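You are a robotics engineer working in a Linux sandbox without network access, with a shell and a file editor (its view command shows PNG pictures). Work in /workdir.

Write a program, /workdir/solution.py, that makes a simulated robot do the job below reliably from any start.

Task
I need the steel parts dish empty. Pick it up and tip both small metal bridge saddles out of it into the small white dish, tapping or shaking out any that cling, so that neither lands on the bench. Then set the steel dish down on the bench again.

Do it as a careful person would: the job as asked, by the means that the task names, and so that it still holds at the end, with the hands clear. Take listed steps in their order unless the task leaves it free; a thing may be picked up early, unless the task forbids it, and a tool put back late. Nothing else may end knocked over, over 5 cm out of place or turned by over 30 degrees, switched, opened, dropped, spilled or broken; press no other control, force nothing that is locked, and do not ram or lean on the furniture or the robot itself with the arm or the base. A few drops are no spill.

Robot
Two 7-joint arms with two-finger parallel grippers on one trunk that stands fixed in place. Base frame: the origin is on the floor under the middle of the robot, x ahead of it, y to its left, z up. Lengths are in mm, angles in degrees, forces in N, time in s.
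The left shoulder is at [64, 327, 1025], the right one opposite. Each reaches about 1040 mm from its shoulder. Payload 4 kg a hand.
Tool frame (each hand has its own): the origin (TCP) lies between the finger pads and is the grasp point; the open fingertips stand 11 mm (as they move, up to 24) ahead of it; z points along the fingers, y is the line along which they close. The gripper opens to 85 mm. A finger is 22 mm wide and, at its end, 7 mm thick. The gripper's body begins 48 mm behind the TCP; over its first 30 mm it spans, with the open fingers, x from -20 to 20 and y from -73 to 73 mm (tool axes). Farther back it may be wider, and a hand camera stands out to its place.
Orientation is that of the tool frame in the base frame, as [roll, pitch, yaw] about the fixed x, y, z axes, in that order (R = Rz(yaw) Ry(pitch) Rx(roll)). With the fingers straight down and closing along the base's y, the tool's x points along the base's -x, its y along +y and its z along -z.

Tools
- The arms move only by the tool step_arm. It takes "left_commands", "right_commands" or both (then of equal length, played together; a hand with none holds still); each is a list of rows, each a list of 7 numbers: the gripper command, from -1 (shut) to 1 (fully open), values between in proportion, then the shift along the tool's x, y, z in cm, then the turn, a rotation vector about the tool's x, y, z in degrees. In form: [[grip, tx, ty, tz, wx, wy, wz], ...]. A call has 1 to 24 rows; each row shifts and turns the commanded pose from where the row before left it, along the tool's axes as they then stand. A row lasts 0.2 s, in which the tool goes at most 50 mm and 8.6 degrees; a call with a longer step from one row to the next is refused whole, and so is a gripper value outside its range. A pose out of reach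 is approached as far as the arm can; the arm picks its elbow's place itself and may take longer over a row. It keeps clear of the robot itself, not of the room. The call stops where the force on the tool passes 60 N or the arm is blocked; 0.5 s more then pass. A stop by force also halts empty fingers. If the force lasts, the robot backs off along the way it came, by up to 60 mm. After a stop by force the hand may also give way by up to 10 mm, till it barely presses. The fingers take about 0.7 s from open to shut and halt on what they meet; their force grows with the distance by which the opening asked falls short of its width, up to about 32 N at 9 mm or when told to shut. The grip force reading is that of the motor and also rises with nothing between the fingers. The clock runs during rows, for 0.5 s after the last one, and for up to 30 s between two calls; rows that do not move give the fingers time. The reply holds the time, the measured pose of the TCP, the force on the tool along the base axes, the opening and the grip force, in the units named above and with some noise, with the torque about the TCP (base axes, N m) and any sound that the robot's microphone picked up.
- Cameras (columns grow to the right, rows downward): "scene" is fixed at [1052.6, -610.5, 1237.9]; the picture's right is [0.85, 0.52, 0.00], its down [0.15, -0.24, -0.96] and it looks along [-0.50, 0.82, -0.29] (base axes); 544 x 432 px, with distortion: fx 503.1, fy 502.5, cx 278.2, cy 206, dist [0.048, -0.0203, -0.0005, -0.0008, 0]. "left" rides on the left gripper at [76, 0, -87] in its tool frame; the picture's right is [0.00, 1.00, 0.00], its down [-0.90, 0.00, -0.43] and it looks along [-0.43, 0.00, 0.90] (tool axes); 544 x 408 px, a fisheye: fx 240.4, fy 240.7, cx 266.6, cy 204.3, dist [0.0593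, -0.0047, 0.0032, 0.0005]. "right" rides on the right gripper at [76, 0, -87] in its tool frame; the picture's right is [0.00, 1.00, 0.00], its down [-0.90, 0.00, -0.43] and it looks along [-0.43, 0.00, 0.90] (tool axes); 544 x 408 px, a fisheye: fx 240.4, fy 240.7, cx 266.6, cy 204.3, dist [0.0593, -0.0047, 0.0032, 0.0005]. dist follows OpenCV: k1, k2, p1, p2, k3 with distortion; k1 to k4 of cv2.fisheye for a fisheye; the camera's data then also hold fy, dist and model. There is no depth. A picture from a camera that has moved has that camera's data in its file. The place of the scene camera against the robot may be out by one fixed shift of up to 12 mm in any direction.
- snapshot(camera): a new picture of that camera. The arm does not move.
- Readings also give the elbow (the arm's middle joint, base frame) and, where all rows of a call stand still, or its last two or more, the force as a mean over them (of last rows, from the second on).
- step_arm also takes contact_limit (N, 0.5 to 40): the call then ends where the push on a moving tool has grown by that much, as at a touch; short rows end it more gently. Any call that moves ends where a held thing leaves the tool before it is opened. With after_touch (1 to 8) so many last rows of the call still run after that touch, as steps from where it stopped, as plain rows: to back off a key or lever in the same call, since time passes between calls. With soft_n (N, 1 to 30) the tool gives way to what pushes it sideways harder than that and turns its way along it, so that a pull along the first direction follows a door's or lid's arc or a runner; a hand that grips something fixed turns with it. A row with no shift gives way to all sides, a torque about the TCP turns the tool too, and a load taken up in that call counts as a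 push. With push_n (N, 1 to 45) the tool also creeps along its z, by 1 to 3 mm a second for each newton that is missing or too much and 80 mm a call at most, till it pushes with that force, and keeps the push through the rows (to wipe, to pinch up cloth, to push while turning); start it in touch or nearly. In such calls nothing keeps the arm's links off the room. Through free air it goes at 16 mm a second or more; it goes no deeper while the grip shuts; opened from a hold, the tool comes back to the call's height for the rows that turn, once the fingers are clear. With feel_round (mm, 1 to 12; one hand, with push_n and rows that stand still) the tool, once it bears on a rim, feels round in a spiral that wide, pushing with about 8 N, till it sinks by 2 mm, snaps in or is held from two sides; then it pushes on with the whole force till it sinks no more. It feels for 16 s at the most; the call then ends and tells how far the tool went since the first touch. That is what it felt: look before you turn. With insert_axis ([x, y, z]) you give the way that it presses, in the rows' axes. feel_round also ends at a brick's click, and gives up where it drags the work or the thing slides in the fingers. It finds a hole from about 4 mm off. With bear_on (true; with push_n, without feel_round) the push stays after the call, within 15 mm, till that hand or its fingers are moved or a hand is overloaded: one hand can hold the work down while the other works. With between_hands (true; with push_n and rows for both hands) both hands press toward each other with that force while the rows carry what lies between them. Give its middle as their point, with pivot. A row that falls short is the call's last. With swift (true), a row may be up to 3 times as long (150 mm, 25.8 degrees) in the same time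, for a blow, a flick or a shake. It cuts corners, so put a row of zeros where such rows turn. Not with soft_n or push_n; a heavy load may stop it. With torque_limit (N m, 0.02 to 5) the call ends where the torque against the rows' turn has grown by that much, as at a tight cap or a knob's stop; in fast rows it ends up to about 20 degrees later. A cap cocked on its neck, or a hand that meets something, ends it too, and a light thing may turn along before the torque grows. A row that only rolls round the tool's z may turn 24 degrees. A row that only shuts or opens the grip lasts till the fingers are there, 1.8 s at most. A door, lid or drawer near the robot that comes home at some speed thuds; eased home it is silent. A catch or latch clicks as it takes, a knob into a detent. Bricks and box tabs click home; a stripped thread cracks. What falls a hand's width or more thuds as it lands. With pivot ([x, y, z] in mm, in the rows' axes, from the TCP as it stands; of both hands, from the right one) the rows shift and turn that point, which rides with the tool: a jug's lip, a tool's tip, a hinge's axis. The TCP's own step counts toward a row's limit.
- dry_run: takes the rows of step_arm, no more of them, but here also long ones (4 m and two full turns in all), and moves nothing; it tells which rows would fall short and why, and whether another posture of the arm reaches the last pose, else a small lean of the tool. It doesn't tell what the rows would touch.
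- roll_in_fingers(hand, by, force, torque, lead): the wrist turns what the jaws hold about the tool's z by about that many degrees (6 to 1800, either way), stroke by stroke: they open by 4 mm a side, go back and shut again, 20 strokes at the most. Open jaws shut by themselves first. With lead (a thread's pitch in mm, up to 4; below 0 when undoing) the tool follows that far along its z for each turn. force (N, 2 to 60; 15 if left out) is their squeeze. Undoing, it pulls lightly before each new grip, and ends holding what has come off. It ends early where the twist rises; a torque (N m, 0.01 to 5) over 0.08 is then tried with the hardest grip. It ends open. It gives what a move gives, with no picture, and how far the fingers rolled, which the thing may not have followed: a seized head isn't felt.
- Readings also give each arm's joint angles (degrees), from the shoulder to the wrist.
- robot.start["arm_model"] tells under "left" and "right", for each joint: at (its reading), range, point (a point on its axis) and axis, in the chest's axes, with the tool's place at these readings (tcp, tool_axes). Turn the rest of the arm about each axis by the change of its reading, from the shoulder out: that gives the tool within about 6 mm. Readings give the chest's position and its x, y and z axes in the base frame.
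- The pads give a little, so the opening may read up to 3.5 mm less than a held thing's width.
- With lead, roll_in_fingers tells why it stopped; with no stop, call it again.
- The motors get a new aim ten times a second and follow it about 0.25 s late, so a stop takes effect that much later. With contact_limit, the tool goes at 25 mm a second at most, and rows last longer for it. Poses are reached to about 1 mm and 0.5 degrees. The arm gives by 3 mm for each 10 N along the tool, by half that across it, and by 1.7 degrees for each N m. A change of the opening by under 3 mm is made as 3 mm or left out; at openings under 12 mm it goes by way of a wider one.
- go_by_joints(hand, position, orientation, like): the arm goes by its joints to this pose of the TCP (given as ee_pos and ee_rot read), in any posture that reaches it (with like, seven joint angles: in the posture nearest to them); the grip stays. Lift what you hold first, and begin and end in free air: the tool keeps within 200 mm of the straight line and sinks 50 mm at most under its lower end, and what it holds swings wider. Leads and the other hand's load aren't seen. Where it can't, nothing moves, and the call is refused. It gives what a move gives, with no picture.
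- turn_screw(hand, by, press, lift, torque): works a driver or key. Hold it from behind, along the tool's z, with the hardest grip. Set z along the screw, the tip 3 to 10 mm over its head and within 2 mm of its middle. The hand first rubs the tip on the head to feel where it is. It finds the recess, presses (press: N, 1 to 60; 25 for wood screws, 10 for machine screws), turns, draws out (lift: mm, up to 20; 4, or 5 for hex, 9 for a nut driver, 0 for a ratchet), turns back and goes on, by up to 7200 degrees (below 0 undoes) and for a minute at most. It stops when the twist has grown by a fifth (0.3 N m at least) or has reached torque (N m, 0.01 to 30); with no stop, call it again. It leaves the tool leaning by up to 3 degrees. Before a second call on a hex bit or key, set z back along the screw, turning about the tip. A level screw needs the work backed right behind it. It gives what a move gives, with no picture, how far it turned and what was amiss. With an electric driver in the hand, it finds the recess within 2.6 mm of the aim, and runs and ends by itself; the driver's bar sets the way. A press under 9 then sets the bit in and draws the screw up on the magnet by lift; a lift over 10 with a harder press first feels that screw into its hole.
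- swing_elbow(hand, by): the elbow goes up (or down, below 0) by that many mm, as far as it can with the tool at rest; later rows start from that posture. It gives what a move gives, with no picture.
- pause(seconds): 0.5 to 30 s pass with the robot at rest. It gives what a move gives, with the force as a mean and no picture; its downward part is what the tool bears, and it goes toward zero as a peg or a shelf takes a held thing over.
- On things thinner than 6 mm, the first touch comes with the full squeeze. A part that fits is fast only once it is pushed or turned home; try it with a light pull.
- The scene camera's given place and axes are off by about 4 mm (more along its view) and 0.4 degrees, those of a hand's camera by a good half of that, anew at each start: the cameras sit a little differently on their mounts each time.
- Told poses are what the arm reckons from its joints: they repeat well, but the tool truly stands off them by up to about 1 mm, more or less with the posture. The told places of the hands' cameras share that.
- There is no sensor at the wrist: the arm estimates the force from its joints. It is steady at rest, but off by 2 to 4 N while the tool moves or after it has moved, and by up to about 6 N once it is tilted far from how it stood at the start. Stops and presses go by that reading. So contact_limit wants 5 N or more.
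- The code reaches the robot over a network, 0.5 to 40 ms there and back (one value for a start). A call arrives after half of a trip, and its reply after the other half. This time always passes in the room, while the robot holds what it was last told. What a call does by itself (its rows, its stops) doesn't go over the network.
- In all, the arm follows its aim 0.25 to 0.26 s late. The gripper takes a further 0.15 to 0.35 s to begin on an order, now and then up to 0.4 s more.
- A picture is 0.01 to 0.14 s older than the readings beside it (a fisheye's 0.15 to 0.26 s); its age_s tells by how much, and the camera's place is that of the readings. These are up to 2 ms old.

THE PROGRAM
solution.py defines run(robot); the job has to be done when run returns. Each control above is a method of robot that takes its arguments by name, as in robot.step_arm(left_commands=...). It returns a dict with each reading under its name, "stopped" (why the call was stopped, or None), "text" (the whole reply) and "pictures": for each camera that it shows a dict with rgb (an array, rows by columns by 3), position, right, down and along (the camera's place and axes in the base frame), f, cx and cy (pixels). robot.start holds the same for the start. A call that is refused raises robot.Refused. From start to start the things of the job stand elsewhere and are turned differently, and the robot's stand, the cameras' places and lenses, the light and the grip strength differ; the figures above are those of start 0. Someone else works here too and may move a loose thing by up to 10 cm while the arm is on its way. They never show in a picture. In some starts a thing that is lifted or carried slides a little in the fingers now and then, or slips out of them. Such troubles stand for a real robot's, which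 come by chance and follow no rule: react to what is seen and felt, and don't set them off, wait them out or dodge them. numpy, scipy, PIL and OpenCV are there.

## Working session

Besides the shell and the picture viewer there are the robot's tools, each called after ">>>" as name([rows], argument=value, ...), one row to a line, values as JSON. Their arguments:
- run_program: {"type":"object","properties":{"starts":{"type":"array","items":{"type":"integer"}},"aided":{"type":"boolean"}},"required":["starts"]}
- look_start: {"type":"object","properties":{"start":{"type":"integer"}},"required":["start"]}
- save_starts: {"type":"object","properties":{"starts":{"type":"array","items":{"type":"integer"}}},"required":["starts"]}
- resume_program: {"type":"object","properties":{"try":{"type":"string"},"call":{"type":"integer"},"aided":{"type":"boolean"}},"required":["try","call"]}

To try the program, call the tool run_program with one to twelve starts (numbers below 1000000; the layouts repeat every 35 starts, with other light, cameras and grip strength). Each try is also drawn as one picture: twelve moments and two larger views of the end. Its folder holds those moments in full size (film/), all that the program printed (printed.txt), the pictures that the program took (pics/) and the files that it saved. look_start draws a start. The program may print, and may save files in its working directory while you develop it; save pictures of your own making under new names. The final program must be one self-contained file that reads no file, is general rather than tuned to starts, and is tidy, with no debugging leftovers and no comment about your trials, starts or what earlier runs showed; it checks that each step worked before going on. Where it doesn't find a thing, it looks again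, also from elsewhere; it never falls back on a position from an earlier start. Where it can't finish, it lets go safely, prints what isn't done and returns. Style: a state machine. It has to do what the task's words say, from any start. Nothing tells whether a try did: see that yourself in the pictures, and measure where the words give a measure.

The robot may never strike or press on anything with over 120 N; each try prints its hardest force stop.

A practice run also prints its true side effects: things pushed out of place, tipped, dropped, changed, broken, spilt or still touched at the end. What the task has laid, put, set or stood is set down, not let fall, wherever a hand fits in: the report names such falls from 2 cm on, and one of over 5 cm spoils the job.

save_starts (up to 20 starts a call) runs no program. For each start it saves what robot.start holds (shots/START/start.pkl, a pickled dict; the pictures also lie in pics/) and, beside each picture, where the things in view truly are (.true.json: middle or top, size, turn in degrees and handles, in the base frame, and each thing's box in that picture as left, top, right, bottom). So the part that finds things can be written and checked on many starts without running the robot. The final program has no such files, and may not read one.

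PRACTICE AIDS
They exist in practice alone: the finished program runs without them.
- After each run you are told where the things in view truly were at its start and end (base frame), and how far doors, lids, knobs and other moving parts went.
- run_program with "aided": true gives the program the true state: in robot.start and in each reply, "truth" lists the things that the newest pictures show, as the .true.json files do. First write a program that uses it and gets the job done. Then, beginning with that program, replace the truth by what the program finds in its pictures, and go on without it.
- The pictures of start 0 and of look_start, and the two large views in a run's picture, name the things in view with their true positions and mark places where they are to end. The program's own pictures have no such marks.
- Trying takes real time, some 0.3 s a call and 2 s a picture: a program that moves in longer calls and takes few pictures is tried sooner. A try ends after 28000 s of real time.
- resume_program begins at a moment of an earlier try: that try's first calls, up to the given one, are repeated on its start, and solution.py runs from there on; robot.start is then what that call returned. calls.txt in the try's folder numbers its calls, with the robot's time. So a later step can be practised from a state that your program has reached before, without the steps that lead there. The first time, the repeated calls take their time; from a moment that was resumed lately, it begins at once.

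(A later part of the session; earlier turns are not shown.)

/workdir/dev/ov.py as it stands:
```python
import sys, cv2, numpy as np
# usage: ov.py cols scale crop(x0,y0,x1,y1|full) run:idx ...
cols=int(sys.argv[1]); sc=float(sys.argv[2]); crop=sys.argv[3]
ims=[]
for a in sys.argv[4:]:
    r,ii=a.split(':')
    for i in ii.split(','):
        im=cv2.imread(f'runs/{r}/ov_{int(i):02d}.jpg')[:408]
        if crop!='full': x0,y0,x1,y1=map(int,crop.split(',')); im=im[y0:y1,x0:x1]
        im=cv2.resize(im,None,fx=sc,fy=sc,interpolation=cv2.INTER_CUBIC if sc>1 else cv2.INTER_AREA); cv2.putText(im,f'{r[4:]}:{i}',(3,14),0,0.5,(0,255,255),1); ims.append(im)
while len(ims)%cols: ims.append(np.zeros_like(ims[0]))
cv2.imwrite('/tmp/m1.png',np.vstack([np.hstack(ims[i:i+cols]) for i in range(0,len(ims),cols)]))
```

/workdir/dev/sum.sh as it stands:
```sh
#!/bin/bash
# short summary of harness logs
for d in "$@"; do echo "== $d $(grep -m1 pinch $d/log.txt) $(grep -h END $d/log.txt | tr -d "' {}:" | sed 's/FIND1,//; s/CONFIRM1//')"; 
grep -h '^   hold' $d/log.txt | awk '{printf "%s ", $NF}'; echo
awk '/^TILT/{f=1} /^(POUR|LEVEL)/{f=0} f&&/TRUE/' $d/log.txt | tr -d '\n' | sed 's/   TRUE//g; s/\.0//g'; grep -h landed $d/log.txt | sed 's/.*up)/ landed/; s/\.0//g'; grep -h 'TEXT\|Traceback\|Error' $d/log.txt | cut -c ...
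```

>>> run_program(starts=[70,71,72,73,76,78,79,82,84,87,88,89], aided=true)

```text
start 70: the program ran to its end; ended at 59 s after 38 calls; force stops 0; side effects: none; picture: runs/009_start70/film.png
truly, at the start (base frame, mm): steel parts dish middle [900.0, -50.0, 865.0], turned -90.0 degrees; small oil dish middle [882.0, 318.0, 864.0], turned -107.0 degrees; bridge saddle middle [900.0, -65.0, 867.0], turned -90.0 degrees; bridge saddle middle [900.0, -35.0, 867.0], turned -90.0 degrees
truly, at the end (base frame, mm): steel parts dish middle [900.0, -54.0, 865.0], turned -90.0 degrees; small oil dish middle [882.0, 318.0, 864.0], turned -106.0 degrees; bridge saddle middle [874.0, 333.0, 859.0], turned 19.0 degrees; bridge saddle middle [893.0, 314.0, 857.0], turned -69.0 degrees; yellow duster middle [892.0, 568.0, 851.0], its own corners [[758.0, 705.0, 851.0], [754.0, 445.0, 851.0], [1017.0, 438.0, 851.0], [1021.0, 698.0, 851.0]], 100% lying open; stained rag middle [1128.0, 296.0, 880.0], its own corners [[1111.0, 388.0, 854.0], [1077.0, 216.0, 855.0], [1150.0, 207.0, 857.0], [1178.0, 356.0, 853.0]], 71% lying open; maple offcut middle [1138.0, 304.0, 880.0], turned -100.0 degrees; low e tuning key middle [1142.0, 462.0, 884.0], turned to 0.0 degrees (shut 0.0, open 360.0); truss rod wrench middle [1136.0, 144.0, 858.0], turned -90.0 degrees; a string tuning key middle [1146.0, 498.0, 884.0], turned to 0.0 degrees (shut 0.0, open 360.0); neck rest middle [1200.0, 252.0, 877.0], turned -90.0 degrees; d string tuning key middle [1149.0, 534.0, 884.0], turned to 0.0 degrees (shut 0.0, open 360.0); felt polishing wheel middle [1217.0, 185.0, 867.0], turned to -0.0 degrees (shut 0.0, open 360.0); black bench mat middle [1233.0,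 334.0, 851.0], turned -90.0 degrees
truly, parts that move: low e tuning key turns from 0 (shut) to 360 (open) degrees: 0 at the start, 0 to 0 on the way, 0 at the end; a string tuning key turns from 0 (shut) to 360 (open) degrees: 0 at the start, 0 to 0 on the way, 0 at the end; d string tuning key turns from 0 (shut) to 360 (open) degrees: 0 at the start, 0 to 0 on the way, 0 at the end; felt polishing wheel turns from 0 (shut) to 360 (open) degrees: -0 at the start, -0 to -0 on the way, -0 at the end; fan rotor turns from 0 (shut) to 360 (open) degrees: -0 at the start, -0 to -0 on the way, -0 at the end; bass knob turns from 0 (shut) to 300 (open) degrees: 0 at the start, 0 to 0 on the way, 0 at the end
Done: the saddles are in the white dish and the steel dish stands empty on the bench.

start 71: the program ran to its end; ended at 138 s after 96 calls; force stops 0; side effects: none; picture: runs/009_start71/film.png
truly, at the start (base frame, mm): steel parts dish middle [800.0, -100.0, 865.0], turned -90.0 degrees; small oil dish middle [837.0, 130.0, 864.0], turned -127.0 degrees; bridge saddle middle [800.0, -115.0, 867.0], turned -90.0 degrees; bridge saddle middle [800.0, -85.0, 867.0], turned -90.0 degrees
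truly, at the end (base frame, mm): steel parts dish middle [797.0, -93.0, 865.0], turned -85.0 degrees; small oil dish middle [754.0, 141.0, 864.0], turned -124.0 degrees; bridge saddle middle [741.0, 148.0, 859.0], turned 155.0 degrees; bridge saddle middle [752.0, 138.0, 859.0], turned -50.0 degrees; truss rod wrench middle [1036.0, 94.0, 858.0], turned -90.0 degrees; stained rag middle [1028.0, 246.0, 880.0], its own corners [[1011.0, 338.0, 854.0], [977.0, 166.0, 855.0], [1050.0, 157.0, 857.0], [1078.0, 306.0, 853.0]], 71% lying open; neck screw middle [1080.0, 193.0, 858.0], turned -59.0 degrees; neck rest middle [1100.0, 202.0, 877.0], turned -90.0 degrees; felt polishing wheel middle [1117.0, 135.0, 867.0], turned to -0.0 degrees (shut 0.0, open 360.0); grey ruled work mat middle [1085.0, -50.0, 854.0], turned -90.0 degrees
truly, parts that move: low e tuning key turns from 0 (shut) to 360 (open) degrees: 0 at the start, 0 to 0 on the way, 0 at the end; a string tuning key turns from 0 (shut) to 360 (open) degrees: 0 at the start, 0 to 0 on the way, 0 at the end; d string tuning key turns from 0 (shut) to 360 (open) degrees: 0 at the start, 0 to 0 on the way, 0 at the end; felt polishing wheel turns from 0 (shut) to 360 (open) degrees: -0 at the start, -0 to -0 on the way, -0 at the end
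Trouble in CARRY: stopped in row 4 (left hand): the held thing left the tool; the commanded pose is now the measured one
The steel dish has slid in the fingers; setting it down for a new grip.
The steel dish has slid in the fingers; setting it down for a new grip.
Done: the saddles are in the white dish and the steel dish stands empty on the bench.

start 72: the program ran to its end; ended at 78 s after 54 calls; force stops 0; side effects: none; picture: runs/009_start72/film.png
truly, at the start (base frame, mm): steel parts dish middle [900.0, -150.0, 865.0], turned -90.0 degrees; small oil dish middle [820.0, 14.0, 864.0], turned -90.0 degrees; bridge saddle middle [900.0, -165.0, 867.0], turned -90.0 degrees; bridge saddle middle [900.0, -135.0, 867.0], turned -90.0 degrees
truly, at the end (base frame, mm): steel parts dish middle [899.0, -153.0, 865.0], turned -90.0 degrees; small oil dish middle [820.0, 14.0, 864.0], turned -90.0 degrees; bridge saddle middle [828.0, 13.0, 857.0], turned 14.0 degrees; bridge saddle middle [811.0, 30.0, 864.0], turned 67.0 degrees; truss rod wrench middle [1136.0, 44.0, 858.0], turned -90.0 degrees; stained rag middle [1128.0, 196.0, 880.0], its own corners [[1111.0, 287.0, 854.0], [1077.0, 116.0, 855.0], [1150.0, 107.0, 857.0], [1178.0, 256.0, 853.0]], 71% lying open
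truly, parts that move: felt polishing wheel turns from 0 (shut) to 360 (open) degrees: -0 at the start, -0 to -0 on the way, -0 at the end
The steel dish has slid in the fingers; setting it down for a new grip.
Done: the saddles are in the white dish and the steel dish stands empty on the bench.

start 73: the program ran to its end; ended at 87 s after 59 calls; force stops 0; side effects: none; picture: runs/009_start73/film.png
truly, at the start (base frame, mm): steel parts dish middle [850.0, -150.0, 865.0], turned -90.0 degrees; small oil dish middle [768.0, 150.0, 864.0], turned 8.0 degrees; bridge saddle middle [850.0, -165.0, 867.0], turned -90.0 degrees; bridge saddle middle [850.0, -135.0, 867.0], turned -90.0 degrees
truly, at the end (base frame, mm): steel parts dish middle [851.0, -149.0, 865.0], turned -86.0 degrees; small oil dish middle [768.0, 150.0, 864.0], turned 8.0 degrees; bridge saddle middle [757.0, 155.0, 857.0], turned 147.0 degrees; bridge saddle middle [757.0, 146.0, 865.0], turned 102.0 degrees; stained rag middle [1078.0, 196.0, 880.0], its own corners [[1061.0, 288.0, 854.0], [1027.0, 116.0, 855.0], [1100.0, 107.0, 857.0], [1128.0, 256.0, 853.0]], 71% lying open; truss rod wrench middle [1086.0, 44.0, 858.0], turned -90.0 degrees; yellow duster middle [842.0, 468.0, 851.0], its own corners [[708.0, 605.0, 851.0], [704.0, 345.0, 851.0], [967.0, 338.0, 851.0], [971.0, 598.0, 851.0]], 100% lying open
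truly, parts that move: low e tuning key turns from 0 (shut) to 360 (open) degrees: 0 at the start, 0 to 0 on the way, 0 at the end; felt polishing wheel turns from 0 (shut) to 360 (open) degrees: -0 at the start, -0 to -0 on the way, -0 at the end; a string tuning key turns from 0 (shut) to 360 (open) degrees: 0 at the start, 0 to 0 on the way, 0 at the end; d string tuning key turns from 0 (shut) to 360 (open) degrees: 0 at the start, 0 to 0 on the way, 0 at the end
The steel dish has slid in the fingers; setting it down for a new grip.
Done: the saddles are in the white dish and the steel dish stands empty on the bench.

start 76: the program ran to its end; ended at 54 s after 34 calls; force stops 0; side effects: none; picture: runs/009_start76/film.png
truly, at the start (base frame, mm): steel parts dish middle [800.0, -100.0, 865.0], turned -90.0 degrees; small oil dish middle [691.0, 83.0, 864.0], turned -168.0 degrees; bridge saddle middle [800.0, -115.0, 867.0], turned -90.0 degrees; bridge saddle middle [800.0, -85.0, 867.0], turned -90.0 degrees
truly, at the end (base frame, mm): steel parts dish middle [800.0, -101.0, 865.0], turned -90.0 degrees; small oil dish middle [691.0, 83.0, 864.0], turned -168.0 degrees; bridge saddle middle [677.0, 86.0, 859.0], turned 48.0 degrees; bridge saddle middle [699.0, 82.0, 857.0], turned 74.0 degrees; truss rod wrench middle [1036.0, 94.0, 858.0], turned -90.0 degrees; stained rag middle [1028.0, 246.0, 880.0], its own corners [[1011.0, 338.0, 854.0], [977.0, 166.0, 855.0], [1050.0, 157.0, 857.0], [1078.0, 306.0, 853.0]], 71% lying open
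truly, parts that move: felt polishing wheel turns from 0 (shut) to 360 (open) degrees: -0 at the start, -0 to -0 on the way, -0 at the end
Done: the saddles are in the white dish and the steel dish stands empty on the bench.

start 78: the program ran to its end; ended at 110 s after 79 calls; force stops 0; side effects: oil dish was pushed out of place; picture: runs/009_start78/film.png
truly, at the start (base frame, mm): steel parts dish middle [900.0, -100.0, 865.0], turned -90.0 degrees; small oil dish middle [973.0, 308.0, 864.0], turned 37.0 degrees; bridge saddle middle [900.0, -115.0, 867.0], turned -90.0 degrees; bridge saddle middle [900.0, -85.0, 867.0], turned -90.0 degrees
truly, at the end (base frame, mm): steel parts dish middle [895.0, -98.0, 865.0], turned -105.0 degrees; small oil dish middle [922.0, 358.0, 864.0], turned 45.0 degrees; bridge saddle middle [929.0, 368.0, 857.0], turned -91.0 degrees; bridge saddle middle [933.0, 351.0, 857.0], turned -123.0 degrees; yellow duster middle [892.0, 518.0, 851.0], its own corners [[758.0, 655.0, 851.0], [754.0, 395.0, 851.0], [1017.0, 387.0, 851.0], [1021.0, 648.0, 851.0]], 100% lying open; low e tuning key middle [1142.0, 412.0, 884.0], turned to 0.0 degrees (shut 0.0, open 360.0); stained rag middle [1128.0, 246.0, 880.0], its own corners [[1111.0, 337.0, 854.0], [1077.0, 166.0, 855.0], [1150.0, 157.0, 857.0], [1178.0, 306.0, 853.0]], 71% lying open; maple offcut middle [1138.0, 254.0, 880.0], turned -100.0 degrees; a string tuning key middle [1146.0, 448.0, 884.0], turned to 0.0 degrees (shut 0.0, open 360.0); d string tuning key middle [1149.0, 484.0, 884.0], turned to 0.0 degrees (shut 0.0, open 360.0); guitar lead plug, guitar end middle [1122.0, 595.0, 859.0], turned -90.0 degrees; neck rest middle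 [1200.0, 202.0, 877.0], turned -90.0 degrees; black bench mat middle [1233.0, 284.0, 851.0], turned -90.0 degrees; truss rod wrench middle [1136.0, 94.0, 858.0], turned -90.0 degrees; fan rotor middle [1313.0, 366.0, 985.0], turned to -0.0 degrees (shut 0.0, open 360.0); felt polishing wheel middle [1217.0, 135.0, 867.0], turned to -0.0 degrees (shut 0.0, open 360.0)
truly, parts that move: low e tuning key turns from 0 (shut) to 360 (open) degrees: 0 at the start, 0 to 0 on the way, 0 at the end; a string tuning key turns from 0 (shut) to 360 (open) degrees: 0 at the start, 0 to 0 on the way, 0 at the end; d string tuning key turns from 0 (shut) to 360 (open) degrees: 0 at the start, 0 to 0 on the way, 0 at the end; felt polishing wheel turns from 0 (shut) to 360 (open) degrees: -0 at the start, -0 to -0 on the way, -0 at the end; fan rotor turns from 0 (shut) to 360 (open) degrees: -0 at the start, -0 to -0 on the way, -0 at the end; fan head turns from -20 (shut) to 20 (open) degrees: 0 at the start, 0 to 0 on the way, 0 at the end
The steel dish has slid in the fingers; setting it down for a new grip.
Trouble in TILT: stopped in row 14 (left hand): the held thing left the tool; the commanded pose is now the measured one
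Done: the saddles are in the white dish and the steel dish stands empty on the bench.

start 79: the program ran to its end; ended at 80 s after 58 calls; force stops 0; side effects: none; picture: runs/009_start79/film.png
truly, at the start (base frame, mm): steel parts dish middle [850.0, -150.0, 865.0], turned -90.0 degrees; small oil dish middle [908.0, 142.0, 864.0], turned 137.0 degrees; bridge saddle middle [850.0, -165.0, 867.0], turned -90.0 degrees; bridge saddle middle [850.0, -135.0, 867.0], turned -90.0 degrees
truly, at the end (base frame, mm): steel parts dish middle [856.0, -145.0, 865.0], turned -82.0 degrees; small oil dish middle [856.0, 194.0, 864.0], turned 133.0 degrees; bridge saddle middle [864.0, 187.0, 857.0], turned -153.0 degrees; bridge saddle middle [843.0, 192.0, 859.0], turned 120.0 degrees; stained rag middle [1078.0, 196.0, 880.0], its own corners [[1061.0, 287.0, 854.0], [1027.0, 116.0, 855.0], [1100.0, 107.0, 857.0], [1128.0, 256.0, 853.0]], 71% lying open; maple offcut middle [1088.0, 204.0, 880.0], turned -100.0 degrees; yellow duster middle [842.0, 468.0, 851.0], its own corners [[708.0, 605.0, 851.0], [704.0, 345.0, 851.0], [967.0, 337.0, 851.0], [971.0, 598.0, 851.0]], 100% lying open; low e tuning key middle [1092.0, 362.0, 884.0], turned to 0.0 degrees (shut 0.0, open 360.0); truss rod wrench middle [1086.0, 44.0, 858.0], turned -90.0 degrees; neck rest middle [1150.0, 152.0, 877.0], turned -90.0 degrees; a string tuning key middle [1096.0, 398.0, 884.0], turned to 0.0 degrees (shut 0.0, open 360.0); d string tuning key middle [1099.0, 434.0, 884.0], turned to 0.0 degrees (shut 0.0, open 360.0); felt polishing wheel middle [1167.0, 85.0, 867.0], turned to -0.0 degrees (shut 0.0, open 360.0); black bench mat middle [1183.0, 234.0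, 851.0], turned -90.0 degrees; small oil bottle middle [1219.0, 142.0, 878.0], turned -90.0 degrees; white plug adapter middle [1241.0, 185.0, 907.0], turned 115.0 degrees
truly, parts that move: fan rotor turns from 0 (shut) to 360 (open) degrees: -0 at the start, -0 to -0 on the way, -0 at the end; fan head turns from -20 (shut) to 20 (open) degrees: 0 at the start, 0 to 0 on the way, 0 at the end; low e tuning key turns from 0 (shut) to 360 (open) degrees: 0 at the start, 0 to 0 on the way, 0 at the end; felt polishing wheel turns from 0 (shut) to 360 (open) degrees: -0 at the start, -0 to -0 on the way, -0 at the end; a string tuning key turns from 0 (shut) to 360 (open) degrees: 0 at the start, 0 to 0 on the way, 0 at the end; d string tuning key turns from 0 (shut) to 360 (open) degrees: 0 at the start, 0 to 0 on the way, 0 at the end
The steel dish has slid in the fingers; setting it down for a new grip.
Done: the saddles are in the white dish and the steel dish stands empty on the bench.

start 82: the program ran to its end; ended at 121 s after 88 calls; force stops 0; side effects: none; picture: runs/009_start82/film.png
truly, at the start (base frame, mm): steel parts dish middle [900.0, -100.0, 865.0], turned -90.0 degrees; small oil dish middle [840.0, 180.0, 864.0], turned 82.0 degrees; bridge saddle middle [900.0, -115.0, 867.0], turned -90.0 degrees; bridge saddle middle [900.0, -85.0, 867.0], turned -90.0 degrees
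truly, at the end (base frame, mm): steel parts dish middle [900.0, -99.0, 865.0], turned -83.0 degrees; small oil dish middle [913.0, 136.0, 864.0], turned 79.0 degrees; bridge saddle middle [916.0, 135.0, 857.0], turned -2.0 degrees; bridge saddle middle [903.0, 135.0, 857.0], turned -2.0 degrees; stained rag middle [1128.0, 246.0, 880.0], its own corners [[1111.0, 337.0, 854.0], [1077.0, 166.0, 855.0], [1150.0, 157.0, 857.0], [1178.0, 306.0, 853.0]], 71% lying open; truss rod wrench middle [1136.0, 94.0, 858.0], turned -90.0 degrees; maple offcut middle [1138.0, 254.0, 880.0], turned -100.0 degrees; neck rest middle [1200.0, 202.0, 877.0], turned -90.0 degrees; felt polishing wheel middle [1217.0, 135.0, 867.0], turned to -0.0 degrees (shut 0.0, open 360.0); low e tuning key middle [1142.0, 412.0, 884.0], turned to 0.0 degrees (shut 0.0, open 360.0); grey ruled work mat middle [1185.0, -50.0, 854.0], turned -90.0 degrees; yellow duster middle [892.0, 518.0, 851.0], its own corners [[758.0, 655.0, 851.0], [754.0, 395.0, 851.0], [1017.0, 387.0, 851.0], [1021.0, 648.0, 851.0]], 100% lying open; black bench mat middle [1233.0, 284.0, 851.0], turned -90.0 degrees; small oil bottle middle [1269.0, 192.0, 878.0], turned -90.0 degrees; a string tuning key middle [1146.0, 448.0, 884.0], turned to 0.0 degrees (shut 0.0, open 360.0); shim packet middle [1245.0, -16.0, 858.0], turned -70.0 degrees
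truly, parts that move: low e tuning key turns from 0 (shut) to 360 (open) degrees: 0 at the start, 0 to 0 on the way, 0 at the end; felt polishing wheel turns from 0 (shut) to 360 (open) degrees: -0 at the start, -0 to -0 on the way, -0 at the end; a string tuning key turns from 0 (shut) to 360 (open) degrees: 0 at the start, 0 to 0 on the way, 0 at the end
The steel dish has slid in the fingers; setting it down for a new grip.
The steel dish has slid in the fingers; setting it down for a new grip.
The steel dish has slid in the fingers; setting it down for a new grip.
Done: the saddles are in the white dish and the steel dish stands empty on the bench.

start 84: the program ran to its end; ended at 83 s after 56 calls; force stops 0; side effects: none; picture: runs/009_start84/film.png
truly, at the start (base frame, mm): steel parts dish middle [900.0, -150.0, 865.0], turned -90.0 degrees; small oil dish middle [907.0, 167.0, 864.0], turned -112.0 degrees; bridge saddle middle [900.0, -165.0, 867.0], turned -90.0 degrees; bridge saddle middle [900.0, -135.0, 867.0], turned -90.0 degrees
truly, at the end (base frame, mm): steel parts dish middle [899.0, -152.0, 865.0], turned -86.0 degrees; small oil dish middle [985.0, 211.0, 864.0], turned -112.0 degrees; bridge saddle middle [992.0, 216.0, 859.0], turned 14.0 degrees; bridge saddle middle [978.0, 212.0, 857.0], turned 166.0 degrees; stained rag middle [1128.0, 196.0, 880.0], its own corners [[1111.0, 287.0, 854.0], [1077.0, 116.0, 855.0], [1150.0, 107.0, 857.0], [1178.0, 256.0, 853.0]], 71% lying open; low e tuning key middle [1142.0, 362.0, 884.0], turned to 0.0 degrees (shut 0.0, open 360.0); yellow duster middle [892.0, 468.0, 851.0], its own corners [[758.0, 605.0, 851.0], [754.0, 345.0, 851.0], [1017.0, 337.0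, 851.0], [1021.0, 598.0, 851.0]], 100% lying open; neck rest middle [1200.0, 152.0, 877.0], turned -90.0 degrees; a string tuning key middle [1146.0, 398.0, 884.0], turned to 0.0 degrees (shut 0.0, open 360.0); truss rod wrench middle [1136.0, 44.0, 858.0], turned -90.0 degrees; d string tuning key middle [1149.0, 434.0, 884.0], turned to 0.0 degrees (shut 0.0, open 360.0); black bench mat middle [1233.0, 234.0, 851.0], turned -90.0 degrees; felt polishing wheel middle [1217.0, 85.0, 867.0], turned to -0.0 degrees (shut 0.0, open 360.0); small oil bottle middle [1269.0, 142.0, 878.0], turned -90.0 degrees; white plug adapter middle [1291.0, 185.0, 907.0], turned 115.0 degrees; wax tin middle [1286.0, 180.0, 870.0], turned -60.0 degrees
truly, parts that move: low e tuning key turns from 0 (shut) to 360 (open) degrees: 0 at the start, 0 to 0 on the way, 0 at the end; a string tuning key turns from 0 (shut) to 360 (open) degrees: 0 at the start, 0 to 0 on the way, 0 at the end; felt polishing wheel turns from 0 (shut) to 360 (open) degrees: -0 at the start, -0 to -0 on the way, -0 at the end; d string tuning key turns from 0 (shut) to 360 (open) degrees: 0 at the start, 0 to 0 on the way, 0 at the end; fan rotor turns from 0 (shut) to 360 (open) degrees: -0 at the start, -0 to -0 on the way, -0 at the end
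The steel dish has slid in the fingers; setting it down for a new grip.
Done: the saddles are in the white dish and the steel dish stands empty on the bench.

start 87: the program ran to its end; ended at 56 s after 34 calls; force stops 0; side effects: none; picture: runs/009_start87/film.png
truly, at the start (base frame, mm): steel parts dish middle [850.0, -50.0, 865.0], turned -90.0 degrees; small oil dish middle [868.0, 197.0, 864.0], turned 168.0 degrees; bridge saddle middle [850.0, -65.0, 867.0], turned -90.0 degrees; bridge saddle middle [850.0, -35.0, 867.0], turned -90.0 degrees
truly, at the end (base frame, mm): steel parts dish middle [850.0, -49.0, 865.0], turned -89.0 degrees; small oil dish middle [868.0, 197.0, 864.0], turned 168.0 degrees; bridge saddle middle [881.0, 198.0, 857.0], turned 167.0 degrees; bridge saddle middle [860.0, 195.0, 857.0], turned 103.0 degrees; stained rag middle [1078.0, 296.0, 880.0], its own corners [[1061.0, 387.0, 854.0], [1027.0, 216.0, 855.0], [1100.0, 207.0, 857.0], [1128.0, 356.0, 853.0]], 71% lying open; truss rod wrench middle [1086.0, 144.0, 858.0], turned -90.0 degrees; maple offcut middle [1088.0, 304.0, 880.0], turned -100.0 degrees; neck rest middle [1150.0, 252.0, 877.0], turned -90.0 degrees; felt polishing wheel middle [1167.0, 185.0, 867.0], turned to -0.0 degrees (shut 0.0, open 360.0); low e tuning key middle [1092.0, 462.0, 884.0], turned to 0.0 degrees (shut 0.0, open 360.0); yellow duster middle [842.0, 568.0, 851.0], its own corners [[708.0, 705.0, 851.0], [704.0, 445.0, 851.0], [967.0, 437.0, 851.0], [971.0, 698.0, 851.0]], 100% lying open; grey ruled work mat middle [1135.0, 0.0, 854.0], turned -90.0 degrees; black bench mat middle [1183.0, 334.0, 851.0], turned -90.0 degrees; a string tuning key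 middle [1096.0, 498.0, 884.0], turned to 0.0 degrees (shut 0.0, open 360.0); small oil bottle middle [1219.0, 242.0, 878.0], turned -90.0 degrees; white plug adapter middle [1242.0, 285.0, 907.0], turned 115.0 degrees
truly, parts that move: felt polishing wheel turns from 0 (shut) to 360 (open) degrees: -0 at the start, -0 to -0 on the way, -0 at the end; low e tuning key turns from 0 (shut) to 360 (open) degrees: 0 at the start, 0 to 0 on the way, 0 at the end; a string tuning key turns from 0 (shut) to 360 (open) degrees: 0 at the start, 0 to 0 on the way, 0 at the end; d string tuning key turns from 0 (shut) to 360 (open) degrees: 0 at the start, 0 to 0 on the way, 0 at the end
Done: the saddles are in the white dish and the steel dish stands empty on the bench.

start 88: the program ran to its end; ended at 53 s after 34 calls; force stops 0; side effects: none; picture: runs/009_start88/film.png
truly, at the start (base frame, mm): steel parts dish middle [800.0, -100.0, 865.0], turned -90.0 degrees; small oil dish middle [798.0, 129.0, 864.0], turned 156.0 degrees; bridge saddle middle [800.0, -115.0, 867.0], turned -90.0 degrees; bridge saddle middle [800.0, -85.0, 867.0], turned -90.0 degrees
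truly, at the end (base frame, mm): steel parts dish middle [798.0, -100.0, 865.0], turned -88.0 degrees; small oil dish middle [797.0, 129.0, 864.0], turned 157.0 degrees; bridge saddle middle [801.0, 117.0, 857.0], turned 148.0 degrees; bridge saddle middle [795.0, 141.0, 857.0], turned 88.0 degrees; truss rod wrench middle [1036.0, 94.0, 858.0], turned -90.0 degrees; stained rag middle [1028.0, 246.0, 880.0], its own corners [[1011.0, 337.0, 854.0], [977.0, 166.0, 855.0], [1050.0, 157.0, 857.0], [1078.0, 306.0, 853.0]], 71% lying open; neck rest middle [1100.0, 202.0, 877.0], turned -90.0 degrees; felt polishing wheel middle [1117.0, 135.0, 867.0], turned to -0.0 degrees (shut 0.0, open 360.0); grey ruled work mat middle [1085.0, -50.0, 854.0], turned -90.0 degrees; low e tuning key middle [1042.0, 412.0, 884.0], turned to 0.0 degrees (shut 0.0, open 360.0)
truly, parts that move: felt polishing wheel turns from 0 (shut) to 360 (open) degrees: -0 at the start, -0 to -0 on the way, -0 at the end; low e tuning key turns from 0 (shut) to 360 (open) degrees: 0 at the start, 0 to 0 on the way, 0 at the end; a string tuning key turns from 0 (shut) to 360 (open) degrees: 0 at the start, 0 to 0 on the way, 0 at the end
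Done: the saddles are in the white dish and the steel dish stands empty on the bench.

start 89: the program ran to its end; ended at 60 s after 38 calls; force stops 0; side effects: none; picture: runs/009_start89/film.png
truly, at the start (base frame, mm): steel parts dish middle [850.0, -100.0, 865.0], turned -90.0 degrees; small oil dish middle [730.0, 262.0, 864.0], turned -90.0 degrees; bridge saddle middle [850.0, -115.0, 867.0], turned -90.0 degrees; bridge saddle middle [850.0, -85.0, 867.0], turned -90.0 degrees
truly, at the end (base frame, mm): steel parts dish middle [848.0, -100.0, 865.0], turned -89.0 degrees; small oil dish middle [730.0, 262.0, 864.0], turned -90.0 degrees; bridge saddle middle [731.0, 260.0, 857.0], turned -66.0 degrees; bridge saddle middle [712.0, 257.0, 864.0], turned 90.0 degrees; yellow duster middle [842.0, 518.0, 851.0], its own corners [[708.0, 655.0, 851.0], [704.0, 395.0, 851.0], [967.0, 387.0, 851.0], [971.0, 648.0, 851.0]], 100% lying open; stained rag middle [1078.0, 246.0, 880.0], its own corners [[1061.0, 337.0, 854.0], [1027.0, 166.0, 855.0], [1100.0, 157.0, 857.0], [1128.0, 306.0, 853.0]], 71% lying open; maple offcut middle [1088.0, 254.0, 880.0], turned -100.0 degrees
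truly, parts that move: low e tuning key turns from 0 (shut) to 360 (open) degrees: 0 at the start, 0 to 0 on the way, 0 at the end; felt polishing wheel turns from 0 (shut) to 360 (open) degrees: -0 at the start, -0 to -0 on the way, -0 at the end; a string tuning key turns from 0 (shut) to 360 (open) degrees: 0 at the start, 0 to 0 on the way, 0 at the end
Done: the saddles are in the white dish and the steel dish stands empty on the bench.
```

```bash
cd /workdir && dev/sum.sh runs/009_*; echo; grep -v 'rim\|fit' runs/009_start78/log.txt | sed 's/\[[-0-9, ]*\] F.*\]//' | awk '/^GRASP/{g=1} /^CARRY/{g=0} !(g&&/ mv /)' | cut -c1-150 | head -70
```

```text
== runs/009_start70    pinch left -1 45 False ENDLOOK1,CHECK2,GRASP1,CARRY6,TILT1,POUR1,LEVEL1,SET_DOWN1,
0.3 0.3 0.3 0.6 0.7 2.7 2.7 2.5 
 err [-1.7, 0.9, -1.8] tilt 61 [59] saddles [[-34, -2, 3], [-24, 0, 3]] white err True [1.7, 1.3, -1.4] landed [[-4, 17, -5], [-6, -10, -7]]
== runs/009_start71    pinch left -1 40 False ENDLOOK5,CHECK6,GRASP4,CARRY7,SET_DOWN4,TILT1,POUR1,LEVEL1,
2.1 4.2 1.3 4.8 0.8 1.9 3.1 5.4 5.2 
 err [-0.3, 3.7, -4.1] tilt 57 [58] saddles [[-24, 4, 2], [-34, -0, 1]] white err True [3.3, 0.6, -1.2] landed [[14, 5, -5], [2, -3, -5]]
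== runs/009_start72    pinch right 1 40 False ENDLOOK1,CHECK3,GRASP2,CARRY5,TILT1,POUR1,LEVEL1,SET_DOWN2,
1.1 1.2 2.2 0.8 7.5 0.5 0.5 
 err [-2.3, 2.8, -5.4] tilt 58 [60] saddles [[-24, 3, 1], [-33, -2, 1]] white err True [2.7, 1.1, -1.3] landed [[-8, 1, -7], [13, 13, -0]]
== runs/009_start73    pinch right 1 40 False ENDLOOK2,CHECK3,GRASP2,CARRY7,TILT2,LEVEL2,SET_DOWN2,POUR1,
0.3 2.5 3.2 10.4 0.7 2.5 4.1 4.9 5.2 5.1 
 err [-3.8, -0.2, -2.6] tilt 62 [62] saddles [[-25, 4, 1], [-35, 0, 2]] white err True [-0, -1.2, -0.7] err [-2.8, -0.1, -0.9] tilt 63 [62] saddles [[-25, 4, 2], [-35, 0, 2]] white err True [-0.7, -1.1, -0.7] landed [[12, 4, -7], [10, -5, 1]]
== runs/009_start76    pinch right 1 40 False ENDLOOK1,CHECK2,GRASP1,CARRY4,TILT1,POUR1,LEVEL1,SET_DOWN1,
0.2 0.2 1.0 0.5 0.2 0.3 
 err [-3.4, 2.8, -1.8] tilt 59 [60] saddles [[-24, 3, 1], [-34, -0, 2]] white err True [0.9, 1.7, -0.5] landed [[14, 1, -5], [-8, 0, -7]]
== runs/009_start78    pinch left -1 50 False ENDLOOK3,CHECK4,GRASP3,CARRY9,SET_DOWN3,TILT2,POUR1,LEVEL1,
1.9 2.0 5.1 1.0 0.4 0.4 0.7 0.7 0.2 0.3 0.4 
 err [-2.4, 0.6, -0.8] tilt 2 [1] saddles [[5, 11, 2], [-17, -6, 3]] white err False [1.6, 2.1, -1.3] err [-1, -0.3, 1.1] tilt 59 [58] saddles [[-29, 8, 2], [-30, -4, 4]] white err True [-0.1, 0.8, -1.3] landed [[3, 12, -7], [-12, 4, -7]]
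== runs/009_start79    pinch left -1 40 False ENDLOOK2,CHECK3,GRASP2,CARRY8,SET_DOWN2,TILT1,POUR1,LEVEL1,
0.3 0.5 4.7 0.1 0.2 4.3 4.0 6.5 5.4 4.8 
 err [-0.1, 0.8, 1.1] tilt 62 [60] saddles [[-29, 4, 3], [-32, -12, 3]] white err True [1.4, 0.6, -2] landed [[-10, 2, -7], [6, -11, -5]]
== runs/009_start82    pinch left 1 45 False ENDLOOK3,CHECK5,GRASP4,CARRY8,SET_DOWN4,TILT1,POUR1,LEVEL1,
2.5 4.1 0.1 10.4 0.2 6.3 9.5 11.3 0.3 3.0 
 err [-0.8, -0.3, -3.4] tilt 58 [58] saddles [[-33, -3, 2], [-23, -1, 1]] white err True [2.6, 1.7, -0.9] landed [[-2, -2, -7], [9, 5, -7]]
== runs/009_start84    pinch left 1 55 False ENDLOOK2,CHECK3,GRASP2,CARRY7,SET_DOWN2,TILT1,POUR1,LEVEL1,
3.2 3.6 4.1 0.9 0.7 0.8 2.0 2.3 2.0 
 err [-2.1, -1.9, -0.1] tilt 58 [59] saddles [[-34, -7, 1], [-26, 1, 1]] white err True [1.5, -2.4, -0.5] landed [[-8, -2, -5], [4, 6, -7]]
== runs/009_start87    pinch left -1 40 False ENDLOOK1,CHECK2,GRASP1,CARRY4,TILT1,POUR1,LEVEL1,SET_DOWN1,
0.4 0.3 1.2 -0.3 0.7 0.6 
 err [-2.3, -3.8, -3.9] tilt 58 [59] saddles [[-34, -3, 1], [-23, -1, 1]] white err True [3.7, -1.8, -2.5] landed [[-12, -6, -7], [8, 3, -7]]
== runs/009_start88    pinch right 1 40 False ENDLOOK1,CHECK2,GRASP1,CARRY4,TILT1,POUR1,LEVEL1,SET_DOWN1,
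1.1 3.2 3.9 2.1 3.9 4.0 
 err [-8.1, -0.5, -5.1] tilt 59 [58] saddles [[-25, 4, 2], [-34, -1, 2]] white err True [-1.1, -2.7, -0.6] landed [[-6, -11, -7], [4, 11, -7]]
== runs/009_start89    pinch left 1 40 False ENDLOOK1,CHECK2,GRASP1,CARRY6,TILT1,POUR1,LEVEL1,SET_DOWN1,
0.4 0.4 0.4 0.5 0.8 0.6 0.6 0.7 
 err [3.8, 0.1, -1.5] tilt 59 [59] saddles [[-28, 8, 2], [-31, -12, 3]] white err True [3.3, -3, -1] landed [[-2, -1, -7], [8, -17, -0]]

FIND t 0.0
LOOK t 0.0
   mv l 9.7 True [1.1, 0.1]  
   pinch left -1 50 False
CHECK t 9.7
   mv l 12.9 True [0.8, 0.2]  
   pinch left -1 50 False
GRASP t 12.9
   bench 848.7 shift 5.6 w 5.9 35.9 hold [1.6, 4.2, -2.2]
CARRY t 25.1
   hold [-0.4, 0.0, -3.1] 3 w 5.7 slide 1.9
   TRUE err [-0.4, -1.2, -3.3] tilt 3 [2] saddles [[-15.0, 0.0, 2.0], [15.0, 1.0, 2.0]]
   TRUE white err False [-0.2, 1.0, -1.3]
   mv l 27.1 True [1.6, 0.8]  
CARRY t 27.1
   hold [0.1, -0.4, -3.3] 3 w 5.7 slide 2.0
   TRUE err [0.1, -1.4, -3.4] tilt 1 [1] saddles [[-14.0, -1.0, 2.0], [15.0, 1.0, 2.0]]
   TRUE white err False [-0.2, 1.0, -1.3]
   mv l 29.1 True [1.3, 0.7]  
CARRY t 29.1
   hold [-1.6, -1.8, -6.3] 4 w 4.9 slide 5.1
   TRUE err [-0.6, -0.8, -3.5] tilt 2 [1] saddles [[-14.0, 1.0, 2.0], [15.0, 2.0, 2.0]]
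   TRUE white err True [1.8, -0.6, -1.3]
PRINT The steel dish has slid in the fingers; setting it down for a new grip.
SET_DOWN t 29.1
   mv l 30.3 True [1.5, 0.4]  
   mv l 33.1 False [22.6, 0.4]  stopped in row 12 (left hand): the force on the tool changed by as much as was asked; the 
   mv l 34.7 True [0.0, 0.6]  
   mv l 36.2 True [0.9, 0.5]  
LOOK t 36.2
   mv l 37.9 True [0.9, 1.0]  
   pinch left -1 50 False
CHECK t 37.9
   mv l 39.6 True [0.8, 0.7]  
   pinch left -1 50 False
GRASP t 39.6
   bench 848.7 shift 4.0 w 5.9 35.7 hold [2.1, 4.8, -2.7]
CARRY t 50.6
   hold [0.3, 1.1, 0.1] 2 w 5.7 slide 1.0
   TRUE err [1.6, 0.3, -1.0] tilt 3 [1] saddles [[-13.0, 1.0, 3.0], [16.0, 1.0, 1.0]]
   TRUE white err True [1.3, -0.1, -1.3]
TILT t 50.6
   mv l 54.2 False [34.1, 4.0]  stopped in row 14 (left hand): the held thing left the tool; the commanded pose is now the
PRINT Trouble in TILT: stopped in row 14 (left hand): the held thing left the tool; the commanded pose is now the measured one
SET_DOWN t 54.2
   mv l 55.8 True [0.1, 0.1]  
   mv l 57.3 True [0.9, 0.1]  
LOOK t 57.3
   mv l 59.4 True [0.3, 0.1]  
   mv l 60.7 True [0.7, 0.2]  
   pinch left -1 50 False
CHECK t 60.7
   mv l 63.1 True [1.4, 0.3]  
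   mv l 65.4 True [0.5, 0.3]  
   pinch left 1 50 False
GRASP t 65.4
   bench 848.7 shift 0.5 w 5.7 35.5 hold [-1.3, -3.2, -2.0]
CARRY t 77.2
   hold [0.8, -0.6, 0.7] 2 w 5.7 slide 0.4
   TRUE err [-2.4, 0.6, -0.8] tilt 2 [1] saddles [[5.0, 11.0, 2.0], [-17.0, -6.0, 3.0]]
   TRUE white err False [1.6, 2.1, -1.3]
TILT t 77.2
   mv l 81.4 True [1.4, 0.7]  
   hold [2.3, -2.0, 2.5] 2 w 5.7 slide 0.4
   TRUE err [-1.0, -0.3, 1.1] tilt 59 [58] saddles [[-29.0, 8.0, 2.0], [-30.0, -4.0, 4.0]]
   TRUE white err True [-0.1, 0.8, -1.3]
POUR t 81.4
   mv l 85.0 True [1.1, 0.6]  
   hold [3.2, -3.7, 6.2] 3 w 5.7 slide 0.7
   TRUE err [1.2, -1.4, 4.1] tilt 111 [107] saddles []
```

```bash
cd /workdir && ls runs/009_start78/ov_* | wc -l; python3 dev/ov.py 4 0.7 full 009_start78:1,7,8,9,12,13,14,15
```

```text
28
```

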